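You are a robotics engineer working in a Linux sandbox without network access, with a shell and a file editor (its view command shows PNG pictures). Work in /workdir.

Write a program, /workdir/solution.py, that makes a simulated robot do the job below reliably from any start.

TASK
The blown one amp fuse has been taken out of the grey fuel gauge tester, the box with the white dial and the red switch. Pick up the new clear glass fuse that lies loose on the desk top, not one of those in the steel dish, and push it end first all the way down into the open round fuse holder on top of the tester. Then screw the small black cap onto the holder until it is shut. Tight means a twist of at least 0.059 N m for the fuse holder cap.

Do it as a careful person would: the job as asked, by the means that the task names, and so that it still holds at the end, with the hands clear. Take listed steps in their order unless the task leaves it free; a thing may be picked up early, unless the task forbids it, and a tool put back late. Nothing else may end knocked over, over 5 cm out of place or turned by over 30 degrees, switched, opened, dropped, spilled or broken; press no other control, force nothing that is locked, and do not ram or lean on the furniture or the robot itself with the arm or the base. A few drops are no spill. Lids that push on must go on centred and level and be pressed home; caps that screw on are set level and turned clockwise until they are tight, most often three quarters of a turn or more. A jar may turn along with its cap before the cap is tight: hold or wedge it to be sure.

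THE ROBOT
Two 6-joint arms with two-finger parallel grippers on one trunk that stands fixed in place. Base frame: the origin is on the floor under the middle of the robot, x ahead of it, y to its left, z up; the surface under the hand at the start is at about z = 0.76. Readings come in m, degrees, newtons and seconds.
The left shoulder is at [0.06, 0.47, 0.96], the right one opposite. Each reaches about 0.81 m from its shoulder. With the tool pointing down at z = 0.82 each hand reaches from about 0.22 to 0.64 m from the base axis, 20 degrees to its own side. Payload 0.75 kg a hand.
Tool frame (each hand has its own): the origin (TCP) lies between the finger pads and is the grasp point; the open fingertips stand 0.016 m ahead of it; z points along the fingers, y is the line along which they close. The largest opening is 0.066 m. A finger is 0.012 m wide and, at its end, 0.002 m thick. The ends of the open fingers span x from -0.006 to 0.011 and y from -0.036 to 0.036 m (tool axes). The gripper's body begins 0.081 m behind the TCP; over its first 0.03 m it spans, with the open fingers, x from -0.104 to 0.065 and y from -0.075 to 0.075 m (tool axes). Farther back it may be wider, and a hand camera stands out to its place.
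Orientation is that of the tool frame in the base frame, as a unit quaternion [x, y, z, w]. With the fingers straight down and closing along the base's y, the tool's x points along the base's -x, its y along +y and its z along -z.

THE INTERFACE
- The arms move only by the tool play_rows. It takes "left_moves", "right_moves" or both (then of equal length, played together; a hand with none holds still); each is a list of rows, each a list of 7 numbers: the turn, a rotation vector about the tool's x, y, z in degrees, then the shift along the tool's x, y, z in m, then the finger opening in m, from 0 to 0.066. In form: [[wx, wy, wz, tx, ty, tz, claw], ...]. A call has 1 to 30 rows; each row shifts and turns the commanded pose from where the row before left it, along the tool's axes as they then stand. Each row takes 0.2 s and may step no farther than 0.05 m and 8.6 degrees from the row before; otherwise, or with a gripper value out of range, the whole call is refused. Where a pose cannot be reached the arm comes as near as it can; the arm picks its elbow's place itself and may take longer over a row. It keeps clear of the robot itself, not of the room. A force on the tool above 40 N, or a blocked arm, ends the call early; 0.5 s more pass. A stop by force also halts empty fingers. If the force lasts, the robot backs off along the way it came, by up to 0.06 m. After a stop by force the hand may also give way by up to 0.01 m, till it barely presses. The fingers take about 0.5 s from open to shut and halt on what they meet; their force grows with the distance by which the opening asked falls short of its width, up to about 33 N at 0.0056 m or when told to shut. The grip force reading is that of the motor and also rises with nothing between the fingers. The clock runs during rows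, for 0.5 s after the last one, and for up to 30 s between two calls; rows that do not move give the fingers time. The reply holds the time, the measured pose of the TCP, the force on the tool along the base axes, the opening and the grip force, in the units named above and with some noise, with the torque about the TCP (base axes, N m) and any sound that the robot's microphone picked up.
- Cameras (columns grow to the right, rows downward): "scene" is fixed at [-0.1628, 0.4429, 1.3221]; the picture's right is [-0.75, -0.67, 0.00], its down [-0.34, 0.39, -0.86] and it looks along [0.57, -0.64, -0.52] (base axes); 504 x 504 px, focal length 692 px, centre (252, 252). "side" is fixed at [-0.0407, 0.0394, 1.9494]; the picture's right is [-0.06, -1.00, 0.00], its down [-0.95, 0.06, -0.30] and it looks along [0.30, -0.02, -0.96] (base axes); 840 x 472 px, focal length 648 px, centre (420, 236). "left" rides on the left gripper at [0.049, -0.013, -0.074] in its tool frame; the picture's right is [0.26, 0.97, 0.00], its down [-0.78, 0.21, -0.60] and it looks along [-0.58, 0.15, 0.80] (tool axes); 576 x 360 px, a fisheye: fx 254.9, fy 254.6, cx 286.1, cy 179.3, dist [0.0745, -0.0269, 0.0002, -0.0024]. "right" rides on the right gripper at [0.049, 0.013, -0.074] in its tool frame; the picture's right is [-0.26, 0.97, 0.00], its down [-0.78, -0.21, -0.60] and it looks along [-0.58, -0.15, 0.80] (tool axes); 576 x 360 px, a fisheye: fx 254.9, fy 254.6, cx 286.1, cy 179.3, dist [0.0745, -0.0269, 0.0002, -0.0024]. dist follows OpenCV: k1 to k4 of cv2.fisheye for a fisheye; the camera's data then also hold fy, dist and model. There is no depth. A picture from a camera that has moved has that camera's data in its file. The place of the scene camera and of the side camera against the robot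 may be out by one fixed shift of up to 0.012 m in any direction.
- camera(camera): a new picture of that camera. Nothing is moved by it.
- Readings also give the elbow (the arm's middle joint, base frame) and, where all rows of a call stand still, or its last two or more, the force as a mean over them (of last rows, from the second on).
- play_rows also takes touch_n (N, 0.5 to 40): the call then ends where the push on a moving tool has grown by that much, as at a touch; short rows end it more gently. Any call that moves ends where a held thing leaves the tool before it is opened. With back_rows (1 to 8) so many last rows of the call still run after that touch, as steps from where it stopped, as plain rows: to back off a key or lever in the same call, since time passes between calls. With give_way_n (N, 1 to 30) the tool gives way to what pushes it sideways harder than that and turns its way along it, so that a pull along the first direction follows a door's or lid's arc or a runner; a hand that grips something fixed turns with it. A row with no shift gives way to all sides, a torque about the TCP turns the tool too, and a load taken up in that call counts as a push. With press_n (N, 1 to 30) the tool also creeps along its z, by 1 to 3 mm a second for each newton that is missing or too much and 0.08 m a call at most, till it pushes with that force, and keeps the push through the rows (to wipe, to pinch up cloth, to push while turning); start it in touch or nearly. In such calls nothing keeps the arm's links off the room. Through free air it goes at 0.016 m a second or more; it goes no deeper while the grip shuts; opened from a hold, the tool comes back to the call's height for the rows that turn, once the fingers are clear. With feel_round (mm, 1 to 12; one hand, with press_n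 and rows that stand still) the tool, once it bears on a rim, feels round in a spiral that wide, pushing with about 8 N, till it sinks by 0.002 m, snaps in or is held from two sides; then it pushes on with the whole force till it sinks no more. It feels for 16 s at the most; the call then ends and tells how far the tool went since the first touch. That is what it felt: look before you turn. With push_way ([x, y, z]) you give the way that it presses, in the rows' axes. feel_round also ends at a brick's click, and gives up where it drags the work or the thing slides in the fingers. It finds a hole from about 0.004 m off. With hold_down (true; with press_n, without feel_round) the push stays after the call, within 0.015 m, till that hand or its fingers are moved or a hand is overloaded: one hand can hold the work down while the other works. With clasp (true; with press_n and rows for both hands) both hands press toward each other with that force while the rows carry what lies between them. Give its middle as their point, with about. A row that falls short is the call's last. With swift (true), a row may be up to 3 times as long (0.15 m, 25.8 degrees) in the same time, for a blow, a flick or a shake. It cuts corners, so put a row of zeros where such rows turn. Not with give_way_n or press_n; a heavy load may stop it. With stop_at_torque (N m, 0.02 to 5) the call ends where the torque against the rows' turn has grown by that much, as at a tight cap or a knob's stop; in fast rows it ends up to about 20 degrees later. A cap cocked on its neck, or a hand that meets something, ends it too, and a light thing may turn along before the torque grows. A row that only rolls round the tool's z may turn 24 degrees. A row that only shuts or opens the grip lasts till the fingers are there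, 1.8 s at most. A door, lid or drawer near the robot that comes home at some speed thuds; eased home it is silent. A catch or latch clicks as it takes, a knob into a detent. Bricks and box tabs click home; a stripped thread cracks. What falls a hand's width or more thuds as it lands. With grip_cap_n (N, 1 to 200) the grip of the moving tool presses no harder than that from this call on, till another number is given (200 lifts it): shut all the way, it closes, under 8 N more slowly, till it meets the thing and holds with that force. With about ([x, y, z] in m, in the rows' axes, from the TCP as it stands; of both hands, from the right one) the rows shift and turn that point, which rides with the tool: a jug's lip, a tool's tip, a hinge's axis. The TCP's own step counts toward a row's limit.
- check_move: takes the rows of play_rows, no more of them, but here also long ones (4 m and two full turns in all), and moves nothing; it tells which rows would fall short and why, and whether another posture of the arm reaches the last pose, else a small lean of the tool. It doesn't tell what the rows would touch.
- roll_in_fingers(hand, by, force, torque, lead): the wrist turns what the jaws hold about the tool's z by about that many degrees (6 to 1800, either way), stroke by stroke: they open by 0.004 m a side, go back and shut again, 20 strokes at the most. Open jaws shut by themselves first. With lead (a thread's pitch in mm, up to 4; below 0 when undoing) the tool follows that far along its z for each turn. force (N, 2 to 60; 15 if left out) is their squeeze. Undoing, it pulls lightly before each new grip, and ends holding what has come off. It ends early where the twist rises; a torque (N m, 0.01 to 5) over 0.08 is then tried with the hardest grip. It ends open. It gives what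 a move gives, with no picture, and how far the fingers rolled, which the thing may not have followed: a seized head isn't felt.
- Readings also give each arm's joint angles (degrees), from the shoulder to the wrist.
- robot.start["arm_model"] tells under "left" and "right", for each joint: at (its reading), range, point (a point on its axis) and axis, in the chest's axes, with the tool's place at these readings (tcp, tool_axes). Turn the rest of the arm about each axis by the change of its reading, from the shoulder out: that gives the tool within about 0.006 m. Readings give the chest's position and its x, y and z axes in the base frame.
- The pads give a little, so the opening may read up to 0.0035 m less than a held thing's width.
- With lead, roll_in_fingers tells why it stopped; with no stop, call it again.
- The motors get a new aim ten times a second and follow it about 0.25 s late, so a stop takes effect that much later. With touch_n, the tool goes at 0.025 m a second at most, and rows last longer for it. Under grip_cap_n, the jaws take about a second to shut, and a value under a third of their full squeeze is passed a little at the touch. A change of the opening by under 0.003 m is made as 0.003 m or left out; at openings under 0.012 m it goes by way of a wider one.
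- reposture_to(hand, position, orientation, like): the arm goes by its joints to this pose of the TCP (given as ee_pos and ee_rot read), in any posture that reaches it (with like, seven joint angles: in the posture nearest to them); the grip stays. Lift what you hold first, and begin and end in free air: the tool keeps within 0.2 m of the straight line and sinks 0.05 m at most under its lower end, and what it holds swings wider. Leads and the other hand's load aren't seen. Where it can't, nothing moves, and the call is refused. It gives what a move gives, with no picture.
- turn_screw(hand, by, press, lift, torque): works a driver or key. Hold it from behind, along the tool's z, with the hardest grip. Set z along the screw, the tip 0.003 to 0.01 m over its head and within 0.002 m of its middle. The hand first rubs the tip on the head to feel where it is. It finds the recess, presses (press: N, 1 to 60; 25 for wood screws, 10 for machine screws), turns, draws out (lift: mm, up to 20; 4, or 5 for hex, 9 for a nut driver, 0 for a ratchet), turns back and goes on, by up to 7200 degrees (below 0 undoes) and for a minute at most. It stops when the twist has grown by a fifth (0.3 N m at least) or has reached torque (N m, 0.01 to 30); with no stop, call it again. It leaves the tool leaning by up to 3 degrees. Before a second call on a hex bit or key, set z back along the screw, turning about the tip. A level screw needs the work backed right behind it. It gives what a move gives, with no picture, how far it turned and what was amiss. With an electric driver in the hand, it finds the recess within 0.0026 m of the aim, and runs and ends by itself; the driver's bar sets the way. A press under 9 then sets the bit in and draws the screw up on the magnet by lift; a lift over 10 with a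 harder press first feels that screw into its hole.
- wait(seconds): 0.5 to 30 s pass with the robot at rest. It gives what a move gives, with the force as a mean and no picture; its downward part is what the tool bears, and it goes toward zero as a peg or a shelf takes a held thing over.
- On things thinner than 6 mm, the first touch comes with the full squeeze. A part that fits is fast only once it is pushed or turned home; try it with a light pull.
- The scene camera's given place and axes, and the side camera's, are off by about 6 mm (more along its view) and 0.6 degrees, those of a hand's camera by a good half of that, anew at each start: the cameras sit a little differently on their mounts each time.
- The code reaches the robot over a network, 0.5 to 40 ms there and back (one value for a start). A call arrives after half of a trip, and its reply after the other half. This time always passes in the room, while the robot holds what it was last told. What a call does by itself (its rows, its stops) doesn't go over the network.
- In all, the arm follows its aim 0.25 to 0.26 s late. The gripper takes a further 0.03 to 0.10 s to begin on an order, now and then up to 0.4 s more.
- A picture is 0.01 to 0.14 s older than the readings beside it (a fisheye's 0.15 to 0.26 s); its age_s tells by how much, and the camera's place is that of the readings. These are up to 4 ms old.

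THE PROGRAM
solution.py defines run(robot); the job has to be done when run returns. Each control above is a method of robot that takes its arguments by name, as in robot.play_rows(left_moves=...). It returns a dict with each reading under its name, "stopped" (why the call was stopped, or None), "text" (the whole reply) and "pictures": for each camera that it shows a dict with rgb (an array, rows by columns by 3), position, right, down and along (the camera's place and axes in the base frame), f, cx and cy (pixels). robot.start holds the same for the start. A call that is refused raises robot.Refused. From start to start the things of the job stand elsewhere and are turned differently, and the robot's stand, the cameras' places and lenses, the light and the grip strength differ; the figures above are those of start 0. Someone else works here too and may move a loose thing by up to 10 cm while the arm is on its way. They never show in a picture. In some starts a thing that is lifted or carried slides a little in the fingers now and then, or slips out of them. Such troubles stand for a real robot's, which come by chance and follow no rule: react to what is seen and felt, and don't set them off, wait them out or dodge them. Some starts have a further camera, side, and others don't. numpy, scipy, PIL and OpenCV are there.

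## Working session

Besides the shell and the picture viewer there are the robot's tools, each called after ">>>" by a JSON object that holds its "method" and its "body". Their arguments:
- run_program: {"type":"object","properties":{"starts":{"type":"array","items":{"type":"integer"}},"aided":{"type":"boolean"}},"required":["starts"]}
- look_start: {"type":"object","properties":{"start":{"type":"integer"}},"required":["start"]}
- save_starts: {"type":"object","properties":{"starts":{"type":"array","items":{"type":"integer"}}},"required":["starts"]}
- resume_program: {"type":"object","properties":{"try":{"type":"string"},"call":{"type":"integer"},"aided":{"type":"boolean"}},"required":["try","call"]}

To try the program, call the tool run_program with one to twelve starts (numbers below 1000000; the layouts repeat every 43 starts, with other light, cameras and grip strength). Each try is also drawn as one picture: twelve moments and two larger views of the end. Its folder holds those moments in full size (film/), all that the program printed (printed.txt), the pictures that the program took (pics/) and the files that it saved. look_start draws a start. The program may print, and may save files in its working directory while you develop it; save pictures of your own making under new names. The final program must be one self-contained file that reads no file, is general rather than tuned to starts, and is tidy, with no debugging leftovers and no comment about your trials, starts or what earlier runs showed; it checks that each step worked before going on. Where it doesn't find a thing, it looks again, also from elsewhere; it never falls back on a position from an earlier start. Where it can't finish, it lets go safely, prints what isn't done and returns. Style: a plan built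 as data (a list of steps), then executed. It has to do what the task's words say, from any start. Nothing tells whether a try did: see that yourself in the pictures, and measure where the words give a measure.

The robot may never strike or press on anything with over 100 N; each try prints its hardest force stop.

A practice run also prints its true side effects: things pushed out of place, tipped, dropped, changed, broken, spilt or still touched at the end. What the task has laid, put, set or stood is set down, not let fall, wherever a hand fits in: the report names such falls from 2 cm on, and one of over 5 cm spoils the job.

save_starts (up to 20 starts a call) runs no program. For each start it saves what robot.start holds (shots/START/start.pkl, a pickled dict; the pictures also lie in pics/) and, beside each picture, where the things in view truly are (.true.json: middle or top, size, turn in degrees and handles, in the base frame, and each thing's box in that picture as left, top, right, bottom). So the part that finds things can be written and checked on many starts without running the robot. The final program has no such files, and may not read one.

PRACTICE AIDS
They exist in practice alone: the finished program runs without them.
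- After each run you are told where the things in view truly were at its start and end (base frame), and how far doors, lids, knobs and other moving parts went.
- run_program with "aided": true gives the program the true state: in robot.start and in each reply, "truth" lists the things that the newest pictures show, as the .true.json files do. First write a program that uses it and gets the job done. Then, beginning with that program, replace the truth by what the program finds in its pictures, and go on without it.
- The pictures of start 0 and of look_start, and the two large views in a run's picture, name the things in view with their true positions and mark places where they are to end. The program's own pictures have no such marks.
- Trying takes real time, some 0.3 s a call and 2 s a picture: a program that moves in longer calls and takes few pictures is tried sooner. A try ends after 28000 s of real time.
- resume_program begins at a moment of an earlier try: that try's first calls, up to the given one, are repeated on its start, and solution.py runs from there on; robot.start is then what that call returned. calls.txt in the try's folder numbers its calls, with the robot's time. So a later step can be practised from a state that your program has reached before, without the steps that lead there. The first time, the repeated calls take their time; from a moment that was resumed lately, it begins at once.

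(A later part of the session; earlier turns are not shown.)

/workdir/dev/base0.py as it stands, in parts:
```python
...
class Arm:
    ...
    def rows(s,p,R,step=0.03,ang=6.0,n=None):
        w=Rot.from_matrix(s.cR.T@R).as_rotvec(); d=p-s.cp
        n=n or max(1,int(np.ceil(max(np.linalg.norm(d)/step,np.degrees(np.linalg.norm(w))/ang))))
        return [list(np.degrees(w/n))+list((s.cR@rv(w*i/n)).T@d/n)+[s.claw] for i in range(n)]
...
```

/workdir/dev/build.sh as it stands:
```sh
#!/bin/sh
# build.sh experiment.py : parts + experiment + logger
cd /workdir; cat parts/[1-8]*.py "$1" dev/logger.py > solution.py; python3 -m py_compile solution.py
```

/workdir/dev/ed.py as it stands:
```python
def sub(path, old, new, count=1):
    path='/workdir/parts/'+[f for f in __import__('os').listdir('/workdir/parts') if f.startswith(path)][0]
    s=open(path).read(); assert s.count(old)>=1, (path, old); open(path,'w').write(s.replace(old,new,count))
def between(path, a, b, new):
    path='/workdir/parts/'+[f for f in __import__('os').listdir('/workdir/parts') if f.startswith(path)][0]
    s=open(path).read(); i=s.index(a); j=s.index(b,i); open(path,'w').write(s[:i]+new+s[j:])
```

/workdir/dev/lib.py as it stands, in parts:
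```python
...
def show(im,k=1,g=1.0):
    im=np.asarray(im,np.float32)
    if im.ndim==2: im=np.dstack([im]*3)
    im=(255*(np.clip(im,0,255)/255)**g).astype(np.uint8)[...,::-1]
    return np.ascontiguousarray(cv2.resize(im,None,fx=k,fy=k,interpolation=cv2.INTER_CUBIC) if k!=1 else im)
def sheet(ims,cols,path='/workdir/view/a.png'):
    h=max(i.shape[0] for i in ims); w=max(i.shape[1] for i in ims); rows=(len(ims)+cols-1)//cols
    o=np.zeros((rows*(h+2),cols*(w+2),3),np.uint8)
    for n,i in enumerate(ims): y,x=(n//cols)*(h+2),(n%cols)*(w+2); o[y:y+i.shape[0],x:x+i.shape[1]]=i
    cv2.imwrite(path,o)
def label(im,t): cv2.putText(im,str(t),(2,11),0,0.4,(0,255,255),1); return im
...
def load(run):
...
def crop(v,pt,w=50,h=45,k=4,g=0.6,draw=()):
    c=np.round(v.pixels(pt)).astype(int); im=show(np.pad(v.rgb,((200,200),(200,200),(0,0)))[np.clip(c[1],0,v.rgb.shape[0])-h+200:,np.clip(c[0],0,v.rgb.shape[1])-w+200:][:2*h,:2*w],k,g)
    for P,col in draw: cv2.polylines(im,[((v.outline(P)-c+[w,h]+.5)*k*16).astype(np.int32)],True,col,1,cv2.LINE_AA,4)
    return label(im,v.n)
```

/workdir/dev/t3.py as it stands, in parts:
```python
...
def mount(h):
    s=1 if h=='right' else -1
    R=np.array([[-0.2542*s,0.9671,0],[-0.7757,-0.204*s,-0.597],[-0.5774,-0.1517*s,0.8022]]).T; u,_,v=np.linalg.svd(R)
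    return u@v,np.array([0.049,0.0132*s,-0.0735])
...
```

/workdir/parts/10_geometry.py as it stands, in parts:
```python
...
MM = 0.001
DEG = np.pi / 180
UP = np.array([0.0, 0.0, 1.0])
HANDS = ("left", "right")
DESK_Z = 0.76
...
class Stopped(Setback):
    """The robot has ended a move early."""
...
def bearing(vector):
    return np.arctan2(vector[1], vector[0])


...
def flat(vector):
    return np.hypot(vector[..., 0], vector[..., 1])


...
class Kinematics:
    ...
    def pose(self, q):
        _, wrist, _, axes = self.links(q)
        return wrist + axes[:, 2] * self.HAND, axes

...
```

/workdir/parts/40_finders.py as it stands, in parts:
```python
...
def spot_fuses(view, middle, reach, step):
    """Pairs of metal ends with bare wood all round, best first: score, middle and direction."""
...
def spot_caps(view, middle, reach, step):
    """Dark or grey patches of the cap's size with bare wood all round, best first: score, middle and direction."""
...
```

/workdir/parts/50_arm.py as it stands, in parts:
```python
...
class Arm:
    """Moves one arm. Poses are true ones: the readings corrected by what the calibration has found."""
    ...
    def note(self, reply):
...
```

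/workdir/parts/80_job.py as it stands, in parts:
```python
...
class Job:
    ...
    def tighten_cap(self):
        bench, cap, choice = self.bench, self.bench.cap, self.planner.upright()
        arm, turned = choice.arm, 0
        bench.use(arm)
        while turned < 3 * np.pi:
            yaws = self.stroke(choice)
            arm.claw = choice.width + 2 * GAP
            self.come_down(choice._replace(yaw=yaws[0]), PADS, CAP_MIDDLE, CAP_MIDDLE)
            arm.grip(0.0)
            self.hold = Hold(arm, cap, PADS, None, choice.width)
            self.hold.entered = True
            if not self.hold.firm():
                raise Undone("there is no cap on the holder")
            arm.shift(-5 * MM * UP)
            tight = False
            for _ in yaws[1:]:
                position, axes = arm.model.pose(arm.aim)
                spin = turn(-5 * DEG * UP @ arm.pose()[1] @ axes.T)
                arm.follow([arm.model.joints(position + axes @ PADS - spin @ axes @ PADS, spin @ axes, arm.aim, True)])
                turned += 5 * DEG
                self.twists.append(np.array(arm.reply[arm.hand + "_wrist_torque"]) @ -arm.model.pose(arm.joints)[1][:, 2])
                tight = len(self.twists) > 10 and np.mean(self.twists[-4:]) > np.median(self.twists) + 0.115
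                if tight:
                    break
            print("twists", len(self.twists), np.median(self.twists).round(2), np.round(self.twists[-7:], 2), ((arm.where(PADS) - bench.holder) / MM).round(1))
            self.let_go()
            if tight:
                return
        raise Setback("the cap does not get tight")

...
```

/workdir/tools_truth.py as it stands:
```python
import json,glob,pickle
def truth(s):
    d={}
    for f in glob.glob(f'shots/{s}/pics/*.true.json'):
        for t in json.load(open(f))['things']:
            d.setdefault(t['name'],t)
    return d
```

```bash
cd /workdir && cat > dev/tw.py <<'E'
exec(open('dev/lib.py').read())
sounds=set()
for f in sorted(glob.glob(f'/workdir/runs/{sys.argv[1]}*/log.pkl')):
    D=pickle.load(open(f,'rb')); rows=[]
    for e in D['log']:
        r=e['rep']
        for k in r:
            if 'sound' in k and r[k]: sounds.add((f.split('/')[3],e['n'],str(r[k])))
        if e['who'][1:3]==['follow','tighten_cap']:
            h='left' if 'left_moves' in e['kw'] else 'right'; T={t['name']:t for t in r['truth']}
            z=Rotation.from_quat(r[h+'_ee_rot']).as_matrix()[:,2]
            c=T.get('fuse holder cap',{}).get('yaw',np.nan); t=T.get('fuel gauge tester',{}).get('yaw',np.nan)
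            rows.append((np.array(r[h+'_wrist_torque'])@-z,c,t))
    if not rows: continue
    R=np.array(rows); rel=np.degrees(np.unwrap(np.radians(R[:,1]-R[:,2]))); rel=rel[0]-rel
    print(f.split('/')[3][4:],'med %.2f'%np.median(R[:,0]),' '.join(f'{a:.0f}:{100*b:.0f}' for a,b in zip(rel[-10:],R[-10:,0])),'tester',R[-1,2]-R[0,2])
print(sounds)
E
python3 dev/tw.py '02[456]'; python3 - <<'E'
exec(open('/workdir/dev/lib.py').read())
ims=[]
for run in ('026_start64','026_start70','026_start71','026_start66'):
    D,V,A=load(run)
    for v in V:
        if v.cam in HANDS and v.who[1]=='pick' and v.opening>0.018:
            ims.append(label(show(v.rgb[:240,130:450],1,0.7),f'{run[4:]} {v.n}'))
sheet(ims[:16],4)
E
```

```text
start11 med 0.04 132:0 137:3 143:4 148:7 153:7 158:14 163:8 169:20 174:18 175:38 tester 0.0
start16 med 0.02 140:-4 145:-1 150:1 155:-0 160:3 165:1 171:9 176:7 178:26 177:28 tester -5.0
start26 med 0.14 137:-0 142:15 148:2 152:14 157:19 162:23 167:24 172:22 176:26 176:36 tester 0.0
start9 med 0.05 128:4 133:6 138:9 143:13 148:5 153:15 157:1 161:19 166:18 167:39 tester -3.0
start55 med 0.03 142:1 147:3 152:1 156:4 161:3 166:8 171:10 176:12 180:15 182:26 tester -1.0
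start57 med 0.05 135:-1 140:6 145:8 151:3 155:15 159:9 164:18 169:10 173:22 179:20 tester 0.0
start58 med 0.03 139:-1 144:6 149:4 154:-2 158:8 163:9 167:10 171:11 176:12 178:31 tester 0.0
start60 med 0.01 132:1 137:-2 142:3 147:16 152:4 157:6 163:10 167:9 172:16 176:25 tester 0.0
start61 med 0.03 135:2 140:10 145:3 150:3 155:7 159:8 164:14 169:11 173:9 177:38 tester 0.0
start62 med 0.04 138:7 143:7 148:5 153:10 158:12 163:8 167:13 172:16 177:17 180:27 tester 0.0
start63 med 0.05 133:8 139:7 143:3 148:10 153:11 158:13 162:10 167:13 172:18 175:35 tester 0.0
start56 med 0.04 143:-2 147:9 152:4 157:8 161:11 166:5 170:9 175:12 177:33 176:30 tester -7.0
start64 med 0.04 138:3 143:3 147:3 152:8 157:7 163:11 167:11 172:11 175:24 175:25 tester 0.0
start66 med 0.03 122:0 128:1 133:7 137:8 142:9 147:12 152:11 157:15 161:18 166:18 tester 0.0
start67 med 0.07 135:10 140:8 145:7 149:6 155:6 159:11 164:16 169:14 174:19 178:31 tester 0.0
start68 med 0.05 133:4 138:9 144:7 149:4 154:11 159:10 164:14 169:13 173:18 175:31 tester -2.0
start70 med 0.03 143:-1 148:4 153:7 158:0 162:15 167:6 172:6 176:20 182:8 183:37 tester 0.0
start71 med 0.03 137:3 143:3 148:1 153:2 158:6 162:7 167:11 172:18 176:14 178:34 tester 0.0
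start72 med 0.06 140:2 145:6 150:2 155:10 160:4 165:12 170:14 175:16 178:26 179:29 tester -2.0
set()
```

View /workdir/view/a.png

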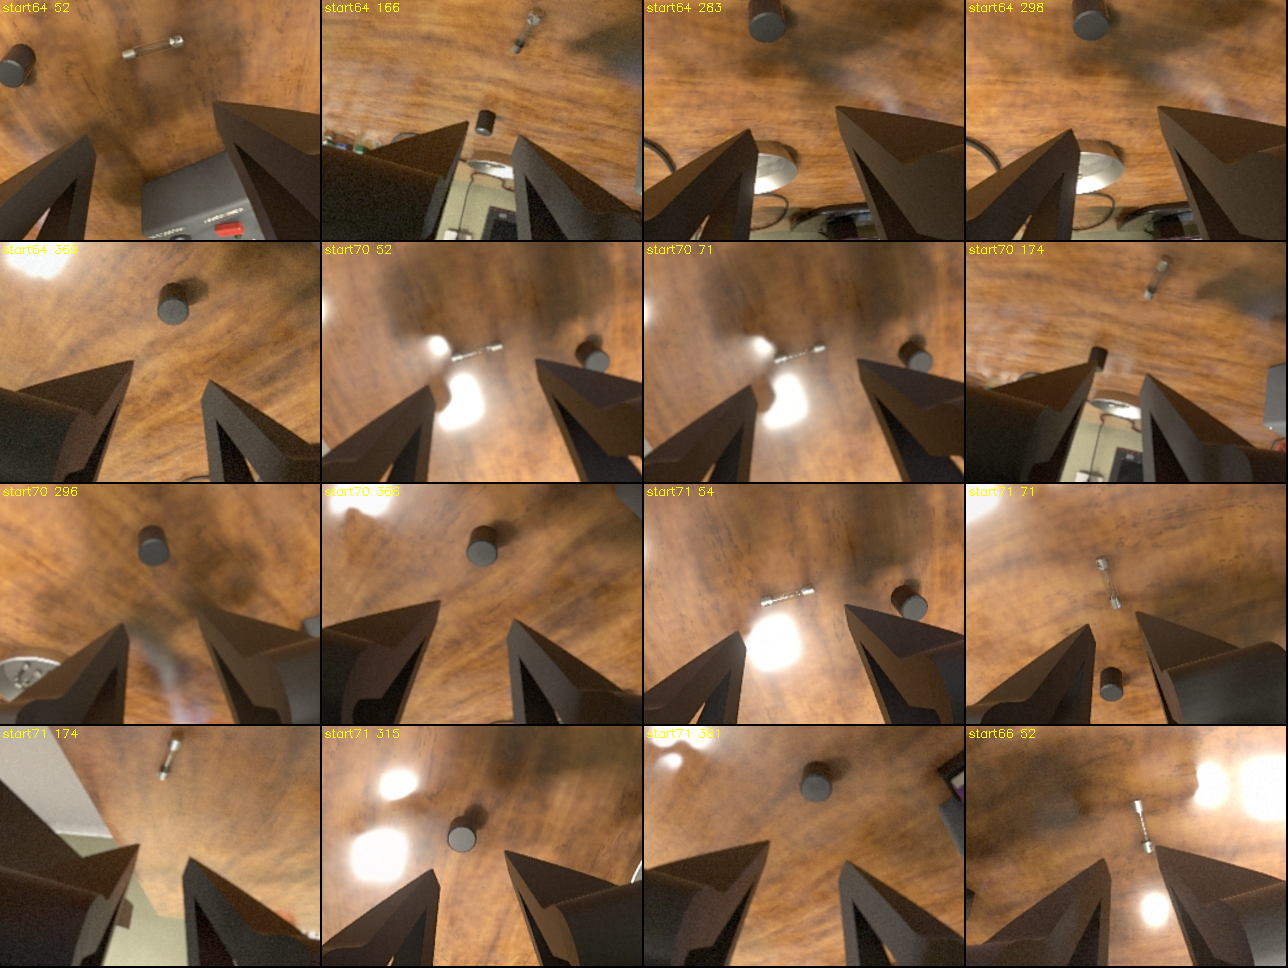

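```bash
cd /workdir && python3 - <<'E'
exec(open('dev/ed.py').read())
sub('80','''            tight = False
''','''            signs = 0
''')
between('80','''                tight = len(self.twists) > 10''','''            print("twists"''','''                rise = np.array(self.twists[-4:]) - np.median(self.twists)
                if len(self.twists) > 10 and rise.mean() > 0.115:
                    signs += 3 if rise[-1] > 0.19 else 1
                if signs >= 3:
                    break
''')
sub('80','''            if tight:
                return''','''            if signs >= 3:
                return''')
E
cat > dev/drop.py <<'E'


# ---- dev only: lets each thing fall once while it is carried
import sys as _sys
_play=Arm.play; DROPS={'fuse':DROP_FUSE,'cap':DROP_CAP}; _rng=np.random.default_rng(); _left={}
def _play2(s,rows):
    f=_sys._getframe(1); who=[]
    while f: who.append(f.f_code.co_name); f=f.f_back
    name='cap' if 'seat_cap' in who else 'fuse'
    if s.load and not s.claw and DROPS[name] and 'lower' not in who and 'grip' not in who:
        _left.setdefault(name,int(_rng.integers(3,26)))
        if len(rows)>=_left[name]:
            DROPS[name]-=1; _play(s,rows[:_left.pop(name)])
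            print('DROP',name,s.pose()[0].round(3),who[2:6])
            s.claw=s.opening+0.008; _play(s,np.zeros((3,6))); s.claw=0.0; _play(s,np.zeros((3,6)))
            s.aim=s.joints; raise Stopped('the thing has left the tool')
        _left[name]-=len(rows)
    _play(s,rows)
Arm.play=_play2
E
(echo "DROP_FUSE=1; DROP_CAP=1"; cat dev/drop.py) > dev/exp.py; dev/build.sh dev/exp.py
```

```text
(no output)
```

>>> {"method": "run_program", "body": {"starts": [44,46,48,50], "aided": true}}

```text
start 44: the program ran to its end; ended at 579 s after 522 calls; force stops 0; side effects: none; picture: runs/027_start44/film.png
truly, at the start (base frame, m): one amp fuse middle [0.37, -0.06, 0.763], turned -90.0 degrees; tester fuse holder top [0.412, 0.127, 0.794], turned 53.0 degrees; fuel gauge tester middle [0.358, 0.103, 0.795], turned 53.0 degrees; fuel gauge needle middle [0.337, 0.059, 0.812], turned to -0.0 degrees (shut 0.0, open 100.0); fuse holder cap middle [0.44, -0.08, 0.77], turned -90.0 degrees; tester switch middle [0.387, 0.095, 0.814], turned to -10.0 degrees (shut -10.0, open 10.0); tester battery middle [0.297, 0.094, 0.796], turned 53.0 degrees; smoked five amp fuse middle [0.61, -0.088, 0.767], turned -90.0 degrees; five amp fuse middle [0.61, -0.064, 0.767], turned -85.0 degrees; fuse dish middle [0.61, -0.065, 0.77], turned -90.0 degrees; fifteen amp fuse middle [0.614, -0.076, 0.767], turned -95.0 degrees; smoked one amp fuse middle [0.635, -0.07, 0.767], turned 0.0 degrees; test probe middle [0.514, 0.262, 0.768], turned 108.0 degrees; test probe middle [0.539, 0.253, 0.768], turned 104.0 degrees; soldering iron middle [0.721, -0.23, 0.8], turned 0.0 degrees; black lead plug middle [0.61, 0.302, 0.797], turned -70.0 degrees
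truly, at the end (base frame, m): tester fuse holder top [0.415, 0.127, 0.794], turned 52.0 degrees; fuel gauge tester middle [0.361, 0.103, 0.795], turned 52.0 degrees; fuse holder cap middle [0.415, 0.127, 0.821], turned 175.0 degrees; tester battery middle [0.299, 0.093, 0.796], turned 52.0 degrees; tester switch middle [0.39, 0.094, 0.814], turned to -10.0 degrees (shut -10.0, open 10.0); fuel gauge needle middle [0.34, 0.058, 0.812], turned to 0.0 degrees (shut 0.0, open 100.0); test probe middle [0.514, 0.262, 0.768], turned 108.0 degrees; test probe middle [0.539, 0.253, 0.768], turned 104.0 degrees
truly, parts that move: fuel gauge needle turns from 0 (shut) to 100 (open) degrees: -0 at the start, -0 to -0 on the way, 0 at the end; tester switch turns from -10 (shut) to 10 (open) degrees: -10 at the start, -10 to -10 on the way, -10 at the end; multimeter dial turns from 0 (shut) to 135 (open) degrees: 0 at the start, 0 to 0 on the way, 0 at the end; monitor power key slides from 0 (shut) to 1 (open) mm: -0 at the start, -0 to -0 on the way, -0 at the end; soldering iron power key slides from 0 (shut) to 1 (open) mm: -0 at the start, -0 to -0 on the way, -0 at the end
route fuse [ 0.381  -0.0684  0.7632] 0.72 right -2 45 None
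held 0.82 [ 0.5  0.4 20.2]
DROP fuse [ 0.364 -0.07   0.857] ['withdraw', 'pick', 'fetch', 'insert_fuse']
trouble, trying to put the fuse into the holder: the thing has left the tool
route fuse [ 0.377  -0.0692  0.7632] 0.72 right 349 45 None
held 0.79 [-0.2  0.4 20.6]
landed [0. 0. 0.] [ 0.6  1.  -6.7]
press [23.1 16. ] 9 19.3
fuse top 0.99 [ 1.8 -1.9]
route cap [ 0.4506 -0.0885  0.77  ] 0.94 right 30 15 [ 0.302 -0.028  0.77 ]
held 0.66 [ 3.1  0.  12.2]
DROP cap [ 0.457 -0.086  0.885] ['withdraw', 'pick', 'fetch', 'seat_cap']
trouble, trying to put the cap over the fuse: the thing has left the tool
route cap [0.498  0.0116 0.77  ] 0.43 right 60 30 [ 0.302 -0.008  0.77 ]
held 0.83 [ 4.6  0.  10.6]
route cap [0.3018 0.006  0.77  ] 1.01 left 150 0 None
held 0.62 [ 5.3 -0.1 13.3]
landed [0. 0. 0.] [ 0.6 -0.2 -7.1]
press [8.9 1. ] 6 14.0
twists 38 0.03 [0.04 0.05 0.09 0.09 0.14 0.18 0.28] [0.9 1.7 9.4]

start 46: the program ran to its end; ended at 562 s after 472 calls; force stops 0; side effects: none; picture: runs/027_start46/film.png
truly, at the start (base frame, m): one amp fuse middle [0.42, -0.11, 0.763], turned -90.0 degrees; tester fuse holder top [0.35, 0.076, 0.794], turned -163.0 degrees; fuel gauge tester middle [0.408, 0.064, 0.795], turned -163.0 degrees; tester switch middle [0.389, 0.088, 0.814], turned to -10.0 degrees (shut -10.0, open 10.0); fuse holder cap middle [0.49, -0.13, 0.77], turned -90.0 degrees; fuel gauge needle middle [0.451, 0.088, 0.812], turned to -0.0 degrees (shut 0.0, open 100.0); tester battery middle [0.463, 0.036, 0.796], turned -163.0 degrees; smoked five amp fuse middle [0.66, -0.138, 0.767], turned -90.0 degrees; five amp fuse middle [0.66, -0.114, 0.767], turned -85.0 degrees; fuse dish middle [0.66, -0.115, 0.77], turned -90.0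 degrees; fifteen amp fuse middle [0.664, -0.126, 0.767], turned -95.0 degrees; test probe middle [0.564, 0.212, 0.768], turned 108.0 degrees; smoked one amp fuse middle [0.685, -0.12, 0.767], turned 0.0 degrees; test probe middle [0.589, 0.203, 0.768], turned 104.0 degrees; soldering iron middle [0.771, -0.28, 0.8], turned 0.0 degrees; black lead plug middle [0.66, 0.252, 0.797], turned -70.0 degrees
truly, at the end (base frame, m): one amp fuse middle [0.35, 0.076, 0.81], turned -143.0 degrees; tester fuse holder top [0.35, 0.076, 0.794], turned -163.0 degrees; fuel gauge tester middle [0.408, 0.064, 0.795], turned -163.0 degrees; fuse holder cap middle [0.482, -0.128, 0.768], turned -89.0 degrees; tester battery middle [0.463, 0.036, 0.796], turned -163.0 degrees; five amp fuse middle [0.66, -0.114, 0.767], turned -85.0 degrees; smoked five amp fuse middle [0.66, -0.138, 0.767], turned -90.0 degrees; fuse dish middle [0.66, -0.115, 0.77], turned -90.0 degrees; fifteen amp fuse middle [0.664, -0.126, 0.767], turned -95.0 degrees; smoked one amp fuse middle [0.685, -0.12, 0.767], turned 0.0 degrees; fuel gauge needle middle [0.451, 0.088, 0.812], turned to 0.0 degrees (shut 0.0, open 100.0); tester switch middle [0.389, 0.088, 0.814], turned to -10.0 degrees (shut -10.0, open 10.0); monitor power key middle [0.79, -0.087, 0.842], slid to -0.0 (shut 0.0, open 0.001); test probe middle [0.589, 0.203, 0.768], turned 104.0 degrees; test probe middle [0.564, 0.212, 0.768], turned 108.0 degrees; soldering iron cord middle [0.852, -0.142, 0.776]
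truly, parts that move: tester switch turns from -10 (shut) to 10 (open) degrees: -10 at the start, -10 to -10 on the way, -10 at the end; fuel gauge needle turns from 0 (shut) to 100 (open) degrees: -0 at the start, -0 to -0 on the way, 0 at the end; soldering iron power key slides from 0 (shut) to 1 (open) mm: -0 at the start, -0 to -0 on the way, -0 at the end; monitor power key slides from 0 (shut) to 1 (open) mm: -0 at the start, -0 to -0 on the way, -0 at the end; multimeter dial turns from 0 (shut) to 135 (open) degrees: 0 at the start, 0 to 0 on the way, 0 at the end
route fuse [ 0.4243 -0.1062  0.7632] 0.88 right 0 45 None
held 0.79 [ 0.2  0.1 20.8]
DROP fuse [ 0.411 -0.101  0.803] ['lift', 'withdraw', 'pick', 'fetch']
trouble, trying to put the fuse into the holder: the thing has left the tool
route fuse [ 0.4265 -0.1019  0.7632] 0.88 right 1 45 None
held 0.79 [-0.4  0.2 21.5]
landed [0. 0. 0.] [-0.8  1.2  1.2]
landed [ 0.  -0.2  0. ] [ 0.7  0.9 -6.1]
press [22.5 15.5] 9 18.1
fuse top 0.99 [0.8 0. ]
route cap [ 0.4945 -0.1251  0.77  ] 0.78 right 90 30 None
held 0.79 [ 2.  -0.5 12.3]
DROP cap [ 0.5   -0.125  0.828] ['lift', 'withdraw', 'pick', 'fetch']
trouble, trying to put the cap over the fuse: the thing has left the tool
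route cap [ 0.4901 -0.1261  0.77  ] 0.78 right 90 30 None
trouble, trying to put the cap over the fuse: the cap is not under the hand
route cap [ 0.4893 -0.1248  0.77  ] 0.78 right 90 30 None
trouble, trying to put the cap over the fuse: the fingers missed the cap
route cap [ 0.4875 -0.1261  0.77  ] 0.78 right 90 30 None
trouble, trying to put the cap over the fuse: the cap is not under the hand
route cap [ 0.4876 -0.1263  0.77  ] 0.78 right 90 30 None
trouble, trying to put the cap over the fuse: the fingers missed the cap
route cap [ 0.4845 -0.1257  0.77  ] 0.78 right 90 30 None
trouble, trying to put the cap over the fuse: the cap is not under the hand
route cap [ 0.4846 -0.1246  0.77  ] 0.78 right 90 30 None
trouble, trying to put the cap over the fuse: the fingers missed the cap
not done: put the cap over the fuse
not done: set the cap on the holder
not done: screw the cap tight
not done: draw the hands back

start 48: the program ran to its end; ended at 500 s after 408 calls; force stops 0; side effects: none; picture: runs/027_start48/film.png
truly, at the start (base frame, m): one amp fuse middle [0.42, -0.11, 0.763], turned -90.0 degrees; tester fuse holder top [0.437, 0.057, 0.794], turned -90.0 degrees; fuel gauge tester middle [0.465, 0.109, 0.795], turned -90.0 degrees; tester switch middle [0.437, 0.098, 0.814], turned to -10.0 degrees (shut -10.0, open 10.0); fuel gauge needle middle [0.454, 0.157, 0.812], turned to -0.0 degrees (shut 0.0, open 100.0); tester battery middle [0.508, 0.154, 0.796], turned -90.0 degrees; fuse holder cap middle [0.49, -0.13, 0.77], turned -90.0 degrees; test probe middle [0.564, 0.212, 0.768], turned 108.0 degrees; test probe middle [0.589, 0.203, 0.768], turned 104.0 degrees
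truly, at the end (base frame, m): one amp fuse middle [0.438, 0.061, 0.815], turned -87.0 degrees; tester fuse holder top [0.436, 0.059, 0.794], turned -90.0 degrees; fuel gauge tester middle [0.465, 0.111, 0.795], turned -90.0 degrees; black lead plug middle [0.66, 0.252, 0.797], turned -70.0 degrees; test probe middle [0.57, 0.22, 0.768], turned 115.0 degrees; test probe middle [0.589, 0.203, 0.768], turned 104.0 degrees; red lead plug middle [0.678, 0.22, 0.797], turned -70.0 degrees; tester battery middle [0.508, 0.156, 0.796], turned -90.0 degrees; multimeter dial middle [0.713, 0.255, 0.801], turned to 0.0 degrees (shut 0.0, open 135.0); fuel gauge needle middle [0.455, 0.159, 0.812], turned to 0.0 degrees (shut 0.0, open 100.0); multimeter middle [0.727, 0.261, 0.78], turned -70.0 degrees; test lead middle [0.717, 0.271, 0.764]; test lead middle [0.737, 0.267, 0.766]; tester switch middle [0.437, 0.1, 0.814], turned to -10.0 degrees (shut -10.0, open 10.0); caliper slider middle [0.849, 0.441, 0.794], slid to 0.0 (shut 0.0, open 0.15); monitor screen middle [0.876, 0.123, 0.981], turned to 0.0 degrees (shut -4.0, open 14.0)
truly, parts that move: tester switch turns from -10 (shut) to 10 (open) degrees: -10 at the start, -10 to -10 on the way, -10 at the end; fuel gauge needle turns from 0 (shut) to 100 (open) degrees: -0 at the start, -0 to -0 on the way, 0 at the end; multimeter dial turns from 0 (shut) to 135 (open) degrees: 0 at the start, 0 to 0 on the way, 0 at the end; monitor power key slides from 0 (shut) to 1 (open) mm: -0 at the start, -0 to -0 on the way, -0 at the end; soldering iron power key slides from 0 (shut) to 1 (open) mm: -0 at the start, -0 to -0 on the way, -0 at the end; monitor screen turns from -4 (shut) to 14 (open) degrees: 0 at the start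, 0 to 0 on the way, 0 at the end; caliper slider slides from 0 (shut) to 150 (open) mm: 0 at the start, 0 to 0 on the way, 0 at the end; caliper power key slides from 0 (shut) to 1 (open) mm: -0 at the start, -0 to -0 on the way, -0 at the end
route fuse [ 0.4265 -0.1129  0.7632] 0.82 right 1 45 None
trouble, trying to put the fuse into the holder: the fuse is not under the hand
route fuse [ 0.4263 -0.1132  0.7632] 0.82 right -1 45 None
held 0.83 [ 0.8  1.1 20. ]
DROP fuse [ 0.41  -0.114  0.845] ['withdraw', 'pick', 'fetch', 'insert_fuse']
trouble, trying to put the fuse into the holder: the thing has left the tool
route fuse [ 0.4234 -0.1064  0.7632] 0.82 right 350 45 None
trouble, trying to put the fuse into the holder: the fuse is not under the hand
route fuse [ 0.4231 -0.1063  0.7632] 0.82 right 352 45 None
held 0.84 [ 0.1  1.1 20.5]
press [-3.  -6.9] 7 8.9
landed [0. 0. 0.] [ 2.9  1.7 -6.9]
press [20.1 11.1] 6 9.3
trouble, trying to push the fuse all the way down: there is no fuse in the holder
route fuse [0.5603 0.2318 0.7632] 0.92 left 352 15 [0.522  0.232  0.7632]
trouble, trying to put the fuse into the holder: the fuse is not under the hand
route fuse [0.5617 0.2403 0.7632] 0.92 left 352 15 [0.542  0.272  0.7632]
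trouble, trying to put the fuse into the holder: the fingers missed the fuse
route fuse [0.5629 0.2419 0.7632] 0.92 left 354 15 [0.542  0.272  0.7632]
trouble, trying to put the fuse into the holder: the fingers missed the fuse
route fuse [0.5659 0.2425 0.7632] 0.66 left 267 45 None
trouble, trying to put the fuse into the holder: the fuse is not under the hand
not done: put the fuse into the holder
not done: push the fuse all the way down
not done: see how the fuse stands
not done: put the cap over the fuse
not done: set the cap on the holder
not done: screw the cap tight
not done: draw the hands back

start 50: the program ran to its end; ended at 524 s after 435 calls; force stops 0; side effects: none; picture: runs/027_start50/film.png
truly, at the start (base frame, m): one amp fuse middle [0.42, -0.11, 0.763], turned -90.0 degrees; tester fuse holder top [0.436, 0.054, 0.794], turned 46.0 degrees; fuel gauge tester middle [0.379, 0.036, 0.795], turned 46.0 degrees; fuel gauge needle middle [0.354, -0.006, 0.812], turned to -0.0 degrees (shut 0.0, open 100.0); fuse holder cap middle [0.49, -0.13, 0.77], turned -90.0 degrees; tester switch middle [0.408, 0.024, 0.814], turned to -10.0 degrees (shut -10.0, open 10.0); tester battery middle [0.318, 0.034, 0.796], turned 46.0 degrees; smoked five amp fuse middle [0.66, -0.138, 0.767], turned -90.0 degrees; five amp fuse middle [0.66, -0.114, 0.767], turned -85.0 degrees; fuse dish middle [0.66, -0.115, 0.77], turned -90.0 degrees; fifteen amp fuse middle [0.664, -0.126, 0.767], turned -95.0 degrees; smoked one amp fuse middle [0.685, -0.12, 0.767], turned 0.0 degrees; test probe middle [0.564, 0.212, 0.768], turned 108.0 degrees; test probe middle [0.589, 0.203, 0.768], turned 104.0 degrees; soldering iron middle [0.771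, -0.28, 0.8], turned 0.0 degrees; black lead plug middle [0.66, 0.252, 0.797], turned -70.0 degrees
truly, at the end (base frame, m): one amp fuse middle [0.437, 0.053, 0.81], turned -113.0 degrees; tester fuse holder top [0.436, 0.054, 0.794], turned 46.0 degrees; fuel gauge tester middle [0.38, 0.036, 0.795], turned 46.0 degrees; fuse holder cap middle [0.504, -0.128, 0.768], turned 0.0 degrees; tester switch middle [0.408, 0.024, 0.814], turned to -10.0 degrees (shut -10.0, open 10.0); five amp fuse middle [0.66, -0.114, 0.767], turned -85.0 degrees; smoked five amp fuse middle [0.66, -0.138, 0.767], turned -90.0 degrees; fuse dish middle [0.66, -0.115, 0.77], turned -90.0 degrees; fifteen amp fuse middle [0.664, -0.126, 0.767], turned -95.0 degrees; fuel gauge needle middle [0.354, -0.006, 0.812], turned to 0.0 degrees (shut 0.0, open 100.0); smoked one amp fuse middle [0.685, -0.12, 0.767], turned 0.0 degrees; tester battery middle [0.318, 0.034, 0.796], turned 46.0 degrees; soldering iron middle [0.771, -0.28, 0.8], turned 0.0 degrees; soldering iron stand middle [0.78, -0.28, 0.785], turned 0.0 degrees; solder dispenser middle [0.77, -0.361, 0.768], turned -10.0 degrees; soldering iron cord middle [0.852, -0.142, 0.776]
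truly, parts that move: fuel gauge needle turns from 0 (shut) to 100 (open) degrees: -0 at the start, -0 to -0 on the way, 0 at the end; tester switch turns from -10 (shut) to 10 (open) degrees: -10 at the start, -10 to -10 on the way, -10 at the end; monitor power key slides from 0 (shut) to 1 (open) mm: -0 at the start, -0 to -0 on the way, -0 at the end; soldering iron power key slides from 0 (shut) to 1 (open) mm: -0 at the start, -0 to -0 on the way, -0 at the end; multimeter dial turns from 0 (shut) to 135 (open) degrees: 0 at the start, 0 to 0 on the way, 0 at the end
route fuse [ 0.4183 -0.1132  0.7632] 0.87 right -1 45 None
held 0.83 [-0.7  0.5 21.5]
DROP fuse [ 0.399 -0.114  0.895] ['travel', 'approach', 'hover', 'mate']
trouble, trying to put the fuse into the holder: the thing has left the tool
route fuse [ 0.4128 -0.1131  0.7632] 0.87 right 353 45 None
held 0.78 [-0.9  0.2 21.8]
landed [0. 0. 0.] [ 0.1 -0.3 -7. ]
press [15.1 15.4] 6 20.2
fuse top 0.99 [ 1.2 -1.5]
route cap [ 0.4886 -0.1338  0.77  ] 0.77 right 0 30 None
held 0.87 [ 3.  -0.1 12.9]
DROP cap [ 0.491 -0.127  0.842] ['lift', 'withdraw', 'pick', 'fetch']
trouble, trying to put the cap over the fuse: the thing has left the tool
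route cap [ 0.4975 -0.1353  0.77  ] 0.78 right 0 30 None
trouble, trying to put the cap over the fuse: the fingers missed the cap
route cap [ 0.5019 -0.1336  0.77  ] 0.78 right 0 30 None
trouble, trying to put the cap over the fuse: the cap is not under the hand
route cap [ 0.5019 -0.1361  0.77  ] 0.78 right 0 30 None
trouble, trying to put the cap over the fuse: the fingers missed the cap
route cap [ 0.5052 -0.1322  0.77  ] 0.78 right 0 30 None
trouble, trying to put the cap over the fuse: the cap is not under the hand
route cap [ 0.5049 -0.1324  0.77  ] 0.78 right 0 30 None
trouble, trying to put the cap over the fuse: the fingers missed the cap
route cap [ 0.5046 -0.1302  0.77  ] 0.78 right 0 30 None
trouble, trying to put the cap over the fuse: the cap is not under the hand
not done: put the cap over the fuse
not done: set the cap on the holder
not done: screw the cap tight
not done: draw the hands back
```

```bash
cd /workdir && python3 - <<'E'
exec(open('dev/lib.py').read())
D,V,A=load('027_start48'); ims=[]; L={e['n']:e for e in D['log']}
for v in V:
    if 'push_fuse' in v.who and v.who[1]=='hover':
        print(v.n,v.cam,v.truth.get('one amp fuse'),v.truth['tester fuse holder']); n0=v.n; h=v.cam
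        ims.append(crop(v,L[v.n+1]['extra']['holder']+0.02*UP,70,70,3,0.6))
for v in V:
    if v.n>n0 and v.who[1]=='pick': ims.append(label(show(v.rgb[:210,130:450],2,0.7)[:,110:530].copy(),v.n))
sheet(ims[:3],3)
for e in D['log']:
    if n0+12<e['n']<n0+40:
        T={t['name']:t for t in e['rep']['truth']}; a=A[h]; a.joints,a.aim,a.faults,a.mount,a.opening=e['arms'][h]; a.note(e['rep']); p,ax=a.pose(); lean=np.arccos(-ax[2,2])
        f=T.get('one amp fuse')
        print(e['n'],e['who'][3],((p+ax@[0.0034,0,0.016]-e['extra']['holder'])/MM).round(1),round(lean/DEG),round(bearing(ax[:,1])/DEG),e['rep'][h+'_contact_force'],f and ((np.array(f['centre'])-T['tester fuse holder']['top'])/MM).round(),f and f['tilt'])
E
```

```text
237 left {'name': 'one amp fuse', 'centre': [0.439, 0.058, 0.815], 'size': [0.006, 0.006, 0.032], 'yaw': -81.0, 'tilt': 11, 'foot_top_z': [0.799, 0.832]} {'name': 'tester fuse holder', 'top': [0.437, 0.057, 0.794], 'size': [0.009, 0.009], 'yaw': -90.0}
250 shift [ 0.7 -0.4 29.8] 0 -105 [4.2, -4.4, 6.0] [ 2.  1. 21.] 11
251 shift [ 0.7 -0.4 28.3] 0 -105 [3.8, -3.7, 5.6] [ 2.  1. 21.] 11
252 shift [ 0.8 -0.2 27.6] 0 -105 [3.5, -4.4, 5.0] [ 2.  1. 21.] 11
253 shift [ 0.1  0.5 25.2] 0 -105 [3.2, -5.0, 5.1] [ 2.  1. 21.] 11
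254 shift [ 0.1  0.6 23.5] 0 -105 [-0.1, 0.0, 3.6] [ 2.  1. 21.] 11
255 shift [ 0.   0.4 22.6] 0 -105 [4.4, -4.5, 5.3] [ 2.  1. 21.] 11
256 shift [ 0.3  0.4 21.8] 0 -105 [2.0, -3.1, 4.4] [ 2.  1. 21.] 11
257 shift [ 0.6 -0.2 21.1] 0 -105 [4.2, -5.0, 7.1] [ 2.  1. 21.] 12
258 shift [ 0.6 -0.3 20.9] 0 -105 [-1.7, 2.2, 6.6] [ 2.  1. 21.] 12
259 shift [ 0.8 -0.6 20.1] 0 -105 [-3.2, 3.2, 5.4] [ 2.  1. 21.] 12
260 shift [ 0.4 -0.9 16.9] 0 -105 [3.1, -4.1, 6.8] [ 2.  2. 21.] 13
261 shift [ 0.6 -1.  15.6] 0 -105 [2.8, -4.9, 7.7] [ 2.  2. 21.] 13
262 shift [ 0.5 -1.1 13.3] 0 -105 [3.2, -6.2, 8.1] [ 2.  2. 21.] 15
263 shift [ 0.5 -1.5 12.4] 0 -105 [5.0, -6.9, 8.6] [ 2.  2. 21.] 15
264 shift [ 0.1 -1.9 11.1] 0 -105 [6.7, -9.2, 9.3] [ 2.  2. 21.] 15
265 glide [-3.   1.3 11.6] 1 -105 [0.0, -0.8, -8.4] [ 2.  2. 21.] 15
266 glide [-3.   2.8 20.3] 1 -105 [-2.3, 1.0, -7.9] [ 2.  2. 21.] 15
267 glide [-2.8  3.2 30.9] 1 -105 [-0.7, 1.0, -7.6] [ 2.  2. 21.] 15
268 glide [-2.2  3.  60.1] 1 -105 [-1.4, 1.0, -7.9] [ 2.  2. 21.] 15
269 let_go [-1.2  2.8 63.9] 1 -105 [-3.1, 3.0, -8.0] [ 2.  2. 21.] 15
270 sweep [-173.7  317.7  256.3] 6 63 [10.3, -5.8, 5.7] [ 2.  2. 21.] 15
271 sweep [-174.7  318.5  255.6] 6 63 [7.6, -4.5, 2.4] [ 2.  2. 21.] 15
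272 sight_tester [-174.8  318.5  255.5] 6 63 [7.9, -3.6, 1.7] [ 2.  2. 21.] 15Traceback (most recent call last):
  File "<stdin>", line 12, in <module>
  File "<string>", line 543, in note
KeyError: 'left_opening'
```

View /workdir/view/a.png

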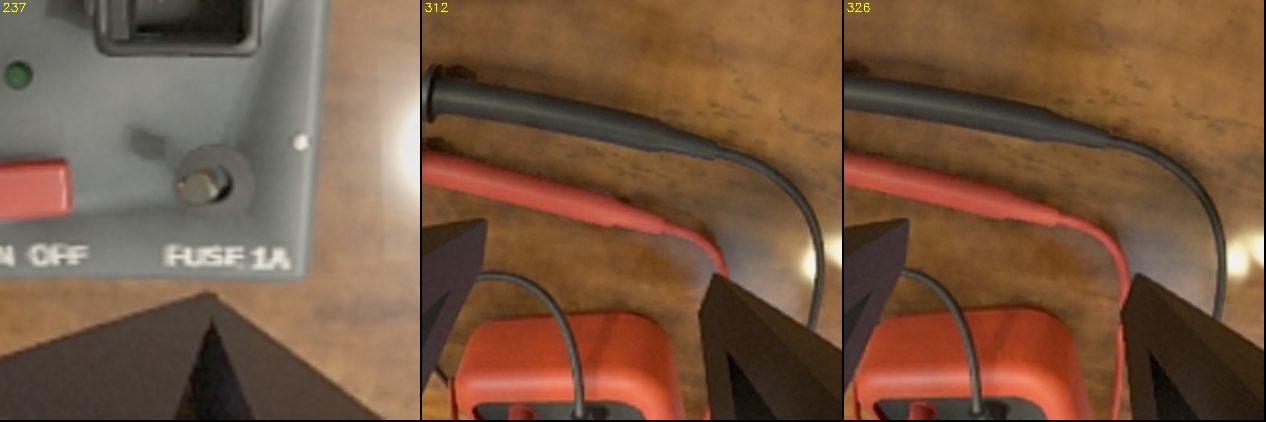

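```bash
cd /workdir && cat > dev/f1.py <<'E'
exec(open('dev/lib.py').read())
good=[];bad=[]
for f in sorted(glob.glob('/workdir/runs/02[2-7]*/log.pkl')):
    run=f.split('/')[3]; D,V,A=load(run+'/'[:0]) if False else load(run)
    for v in V:
        if v.cam in HANDS and 'confirm' in v.who and 'insert_fuse' in v.who:
            p,ax=v.tool; ray=ax@(np.array([22,0,16])*MM-A[v.cam].mount[0]); g=v.position+ray*(DESK_Z-v.position[2])/ray[2]
            s=spot_fuses(v,g,0.045,0.8*MM); t=v.truth.get('one amp fuse')
            if s:
                ok=t is not None and flat(np.array(t['centre'])-s[0][1])<0.025
                (good if ok else bad).append((round(float(s[0][0]),2),run[4:],v.n))
print(len(good),sorted(good)[:14],np.median([g[0] for g in good])); print(sorted(bad))
E
python3 dev/f1.py; python3 - <<'E'
exec(open('/workdir/dev/lib.py').read())
ims=[]
for run in ('027_start46','027_start50'):
    D,V,A=load(run); k=0
    for v in V:
        t=v.truth.get('fuse holder cap')
        if v.cam in HANDS and t and t['tilt']>80 and t['centre'][2]<0.775 and k<10:
            s=spot_caps(v,np.array(t['centre']),0.03,1.2*MM); k+=1
            print(run,v.n,v.who[1:3],t['centre'],t['yaw'],t['tilt'],[round(float(x[0]),2) for x in s])
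            ims.append(crop(v,s[0][1] if s else np.array(t['centre']),32,32,4,0.5))
sheet(ims,5)
E
```

```text
99 [(0.06, 'start10', 107), (0.11, 'start58', 46), (0.33, 'start44', 47), (0.34, 'start11', 117), (0.34, 'start67', 47), (0.36, 'start11', 47), (0.37, 'start55', 47), (0.38, 'start64', 44), (0.38, 'start68', 44), (0.39, 'start26', 115), (0.39, 'start50', 44), (0.39, 'start55', 44), (0.4, 'start10', 43), (0.4, 'start61', 47)] 0.48
[(0.03, 'start64', 156), (0.04, 'start71', 162), (0.2, 'start48', 305), (0.24, 'start48', 360), (0.25, 'start48', 308), (0.25, 'start48', 363), (0.25, 'start48', 400), (0.27, 'start48', 322), (0.27, 'start48', 397), (0.35, 'start48', 319), (0.37, 'start48', 357), (0.46, 'start70', 166), (0.57, 'start70', 169)]
027_start46 315 ['views_of', 'confirm'] [0.487, -0.13, 0.768] -73.0 88 [0.64, 0.19]
027_start46 319 ['views_of', 'confirm'] [0.487, -0.13, 0.768] -73.0 88 [0.67]
027_start46 323 ['pick', 'fetch'] [0.487, -0.13, 0.768] -73.0 88 [0.51]
027_start46 330 ['views_of', 'confirm'] [0.487, -0.13, 0.768] -73.0 88 [0.57]
027_start46 334 ['views_of', 'confirm'] [0.487, -0.13, 0.768] -73.0 88 [0.68]
027_start46 338 ['pick', 'fetch'] [0.487, -0.13, 0.768] -73.0 88 [0.44]
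027_start46 369 ['views_of', 'confirm'] [0.485, -0.129, 0.768] -90.0 88 [0.56]
027_start46 373 ['views_of', 'confirm'] [0.485, -0.129, 0.768] -90.0 88 [0.68]
027_start46 377 ['pick', 'fetch'] [0.485, -0.129, 0.768] -90.0 88 [0.5]
027_start46 384 ['views_of', 'confirm'] [0.485, -0.129, 0.768] -90.0 88 [0.55]
027_start50 289 ['views_of', 'confirm'] [0.499, -0.13, 0.768] -25.0 88 [0.59]
027_start50 293 ['views_of', 'confirm'] [0.499, -0.13, 0.768] -25.0 88 [0.61]
027_start50 297 ['pick', 'fetch'] [0.499, -0.13, 0.768] -25.0 88 [0.51]
027_start50 325 ['views_of', 'confirm'] [0.502, -0.133, 0.768] 2.0 90 [0.66]
027_start50 328 ['views_of', 'confirm'] [0.502, -0.133, 0.768] 2.0 90 [0.62]
027_start50 332 ['pick', 'fetch'] [0.502, -0.133, 0.768] 2.0 90 [0.49]
027_start50 339 ['views_of', 'confirm'] [0.502, -0.133, 0.768] 2.0 90 [0.65]
027_start50 343 ['views_of', 'confirm'] [0.502, -0.133, 0.768] 2.0 90 [0.61]
027_start50 347 ['pick', 'fetch'] [0.502, -0.133, 0.768] 2.0 90 [0.48]
027_start50 375 ['views_of', 'confirm'] [0.504, -0.131, 0.768] -4.0 88 [0.64]
```

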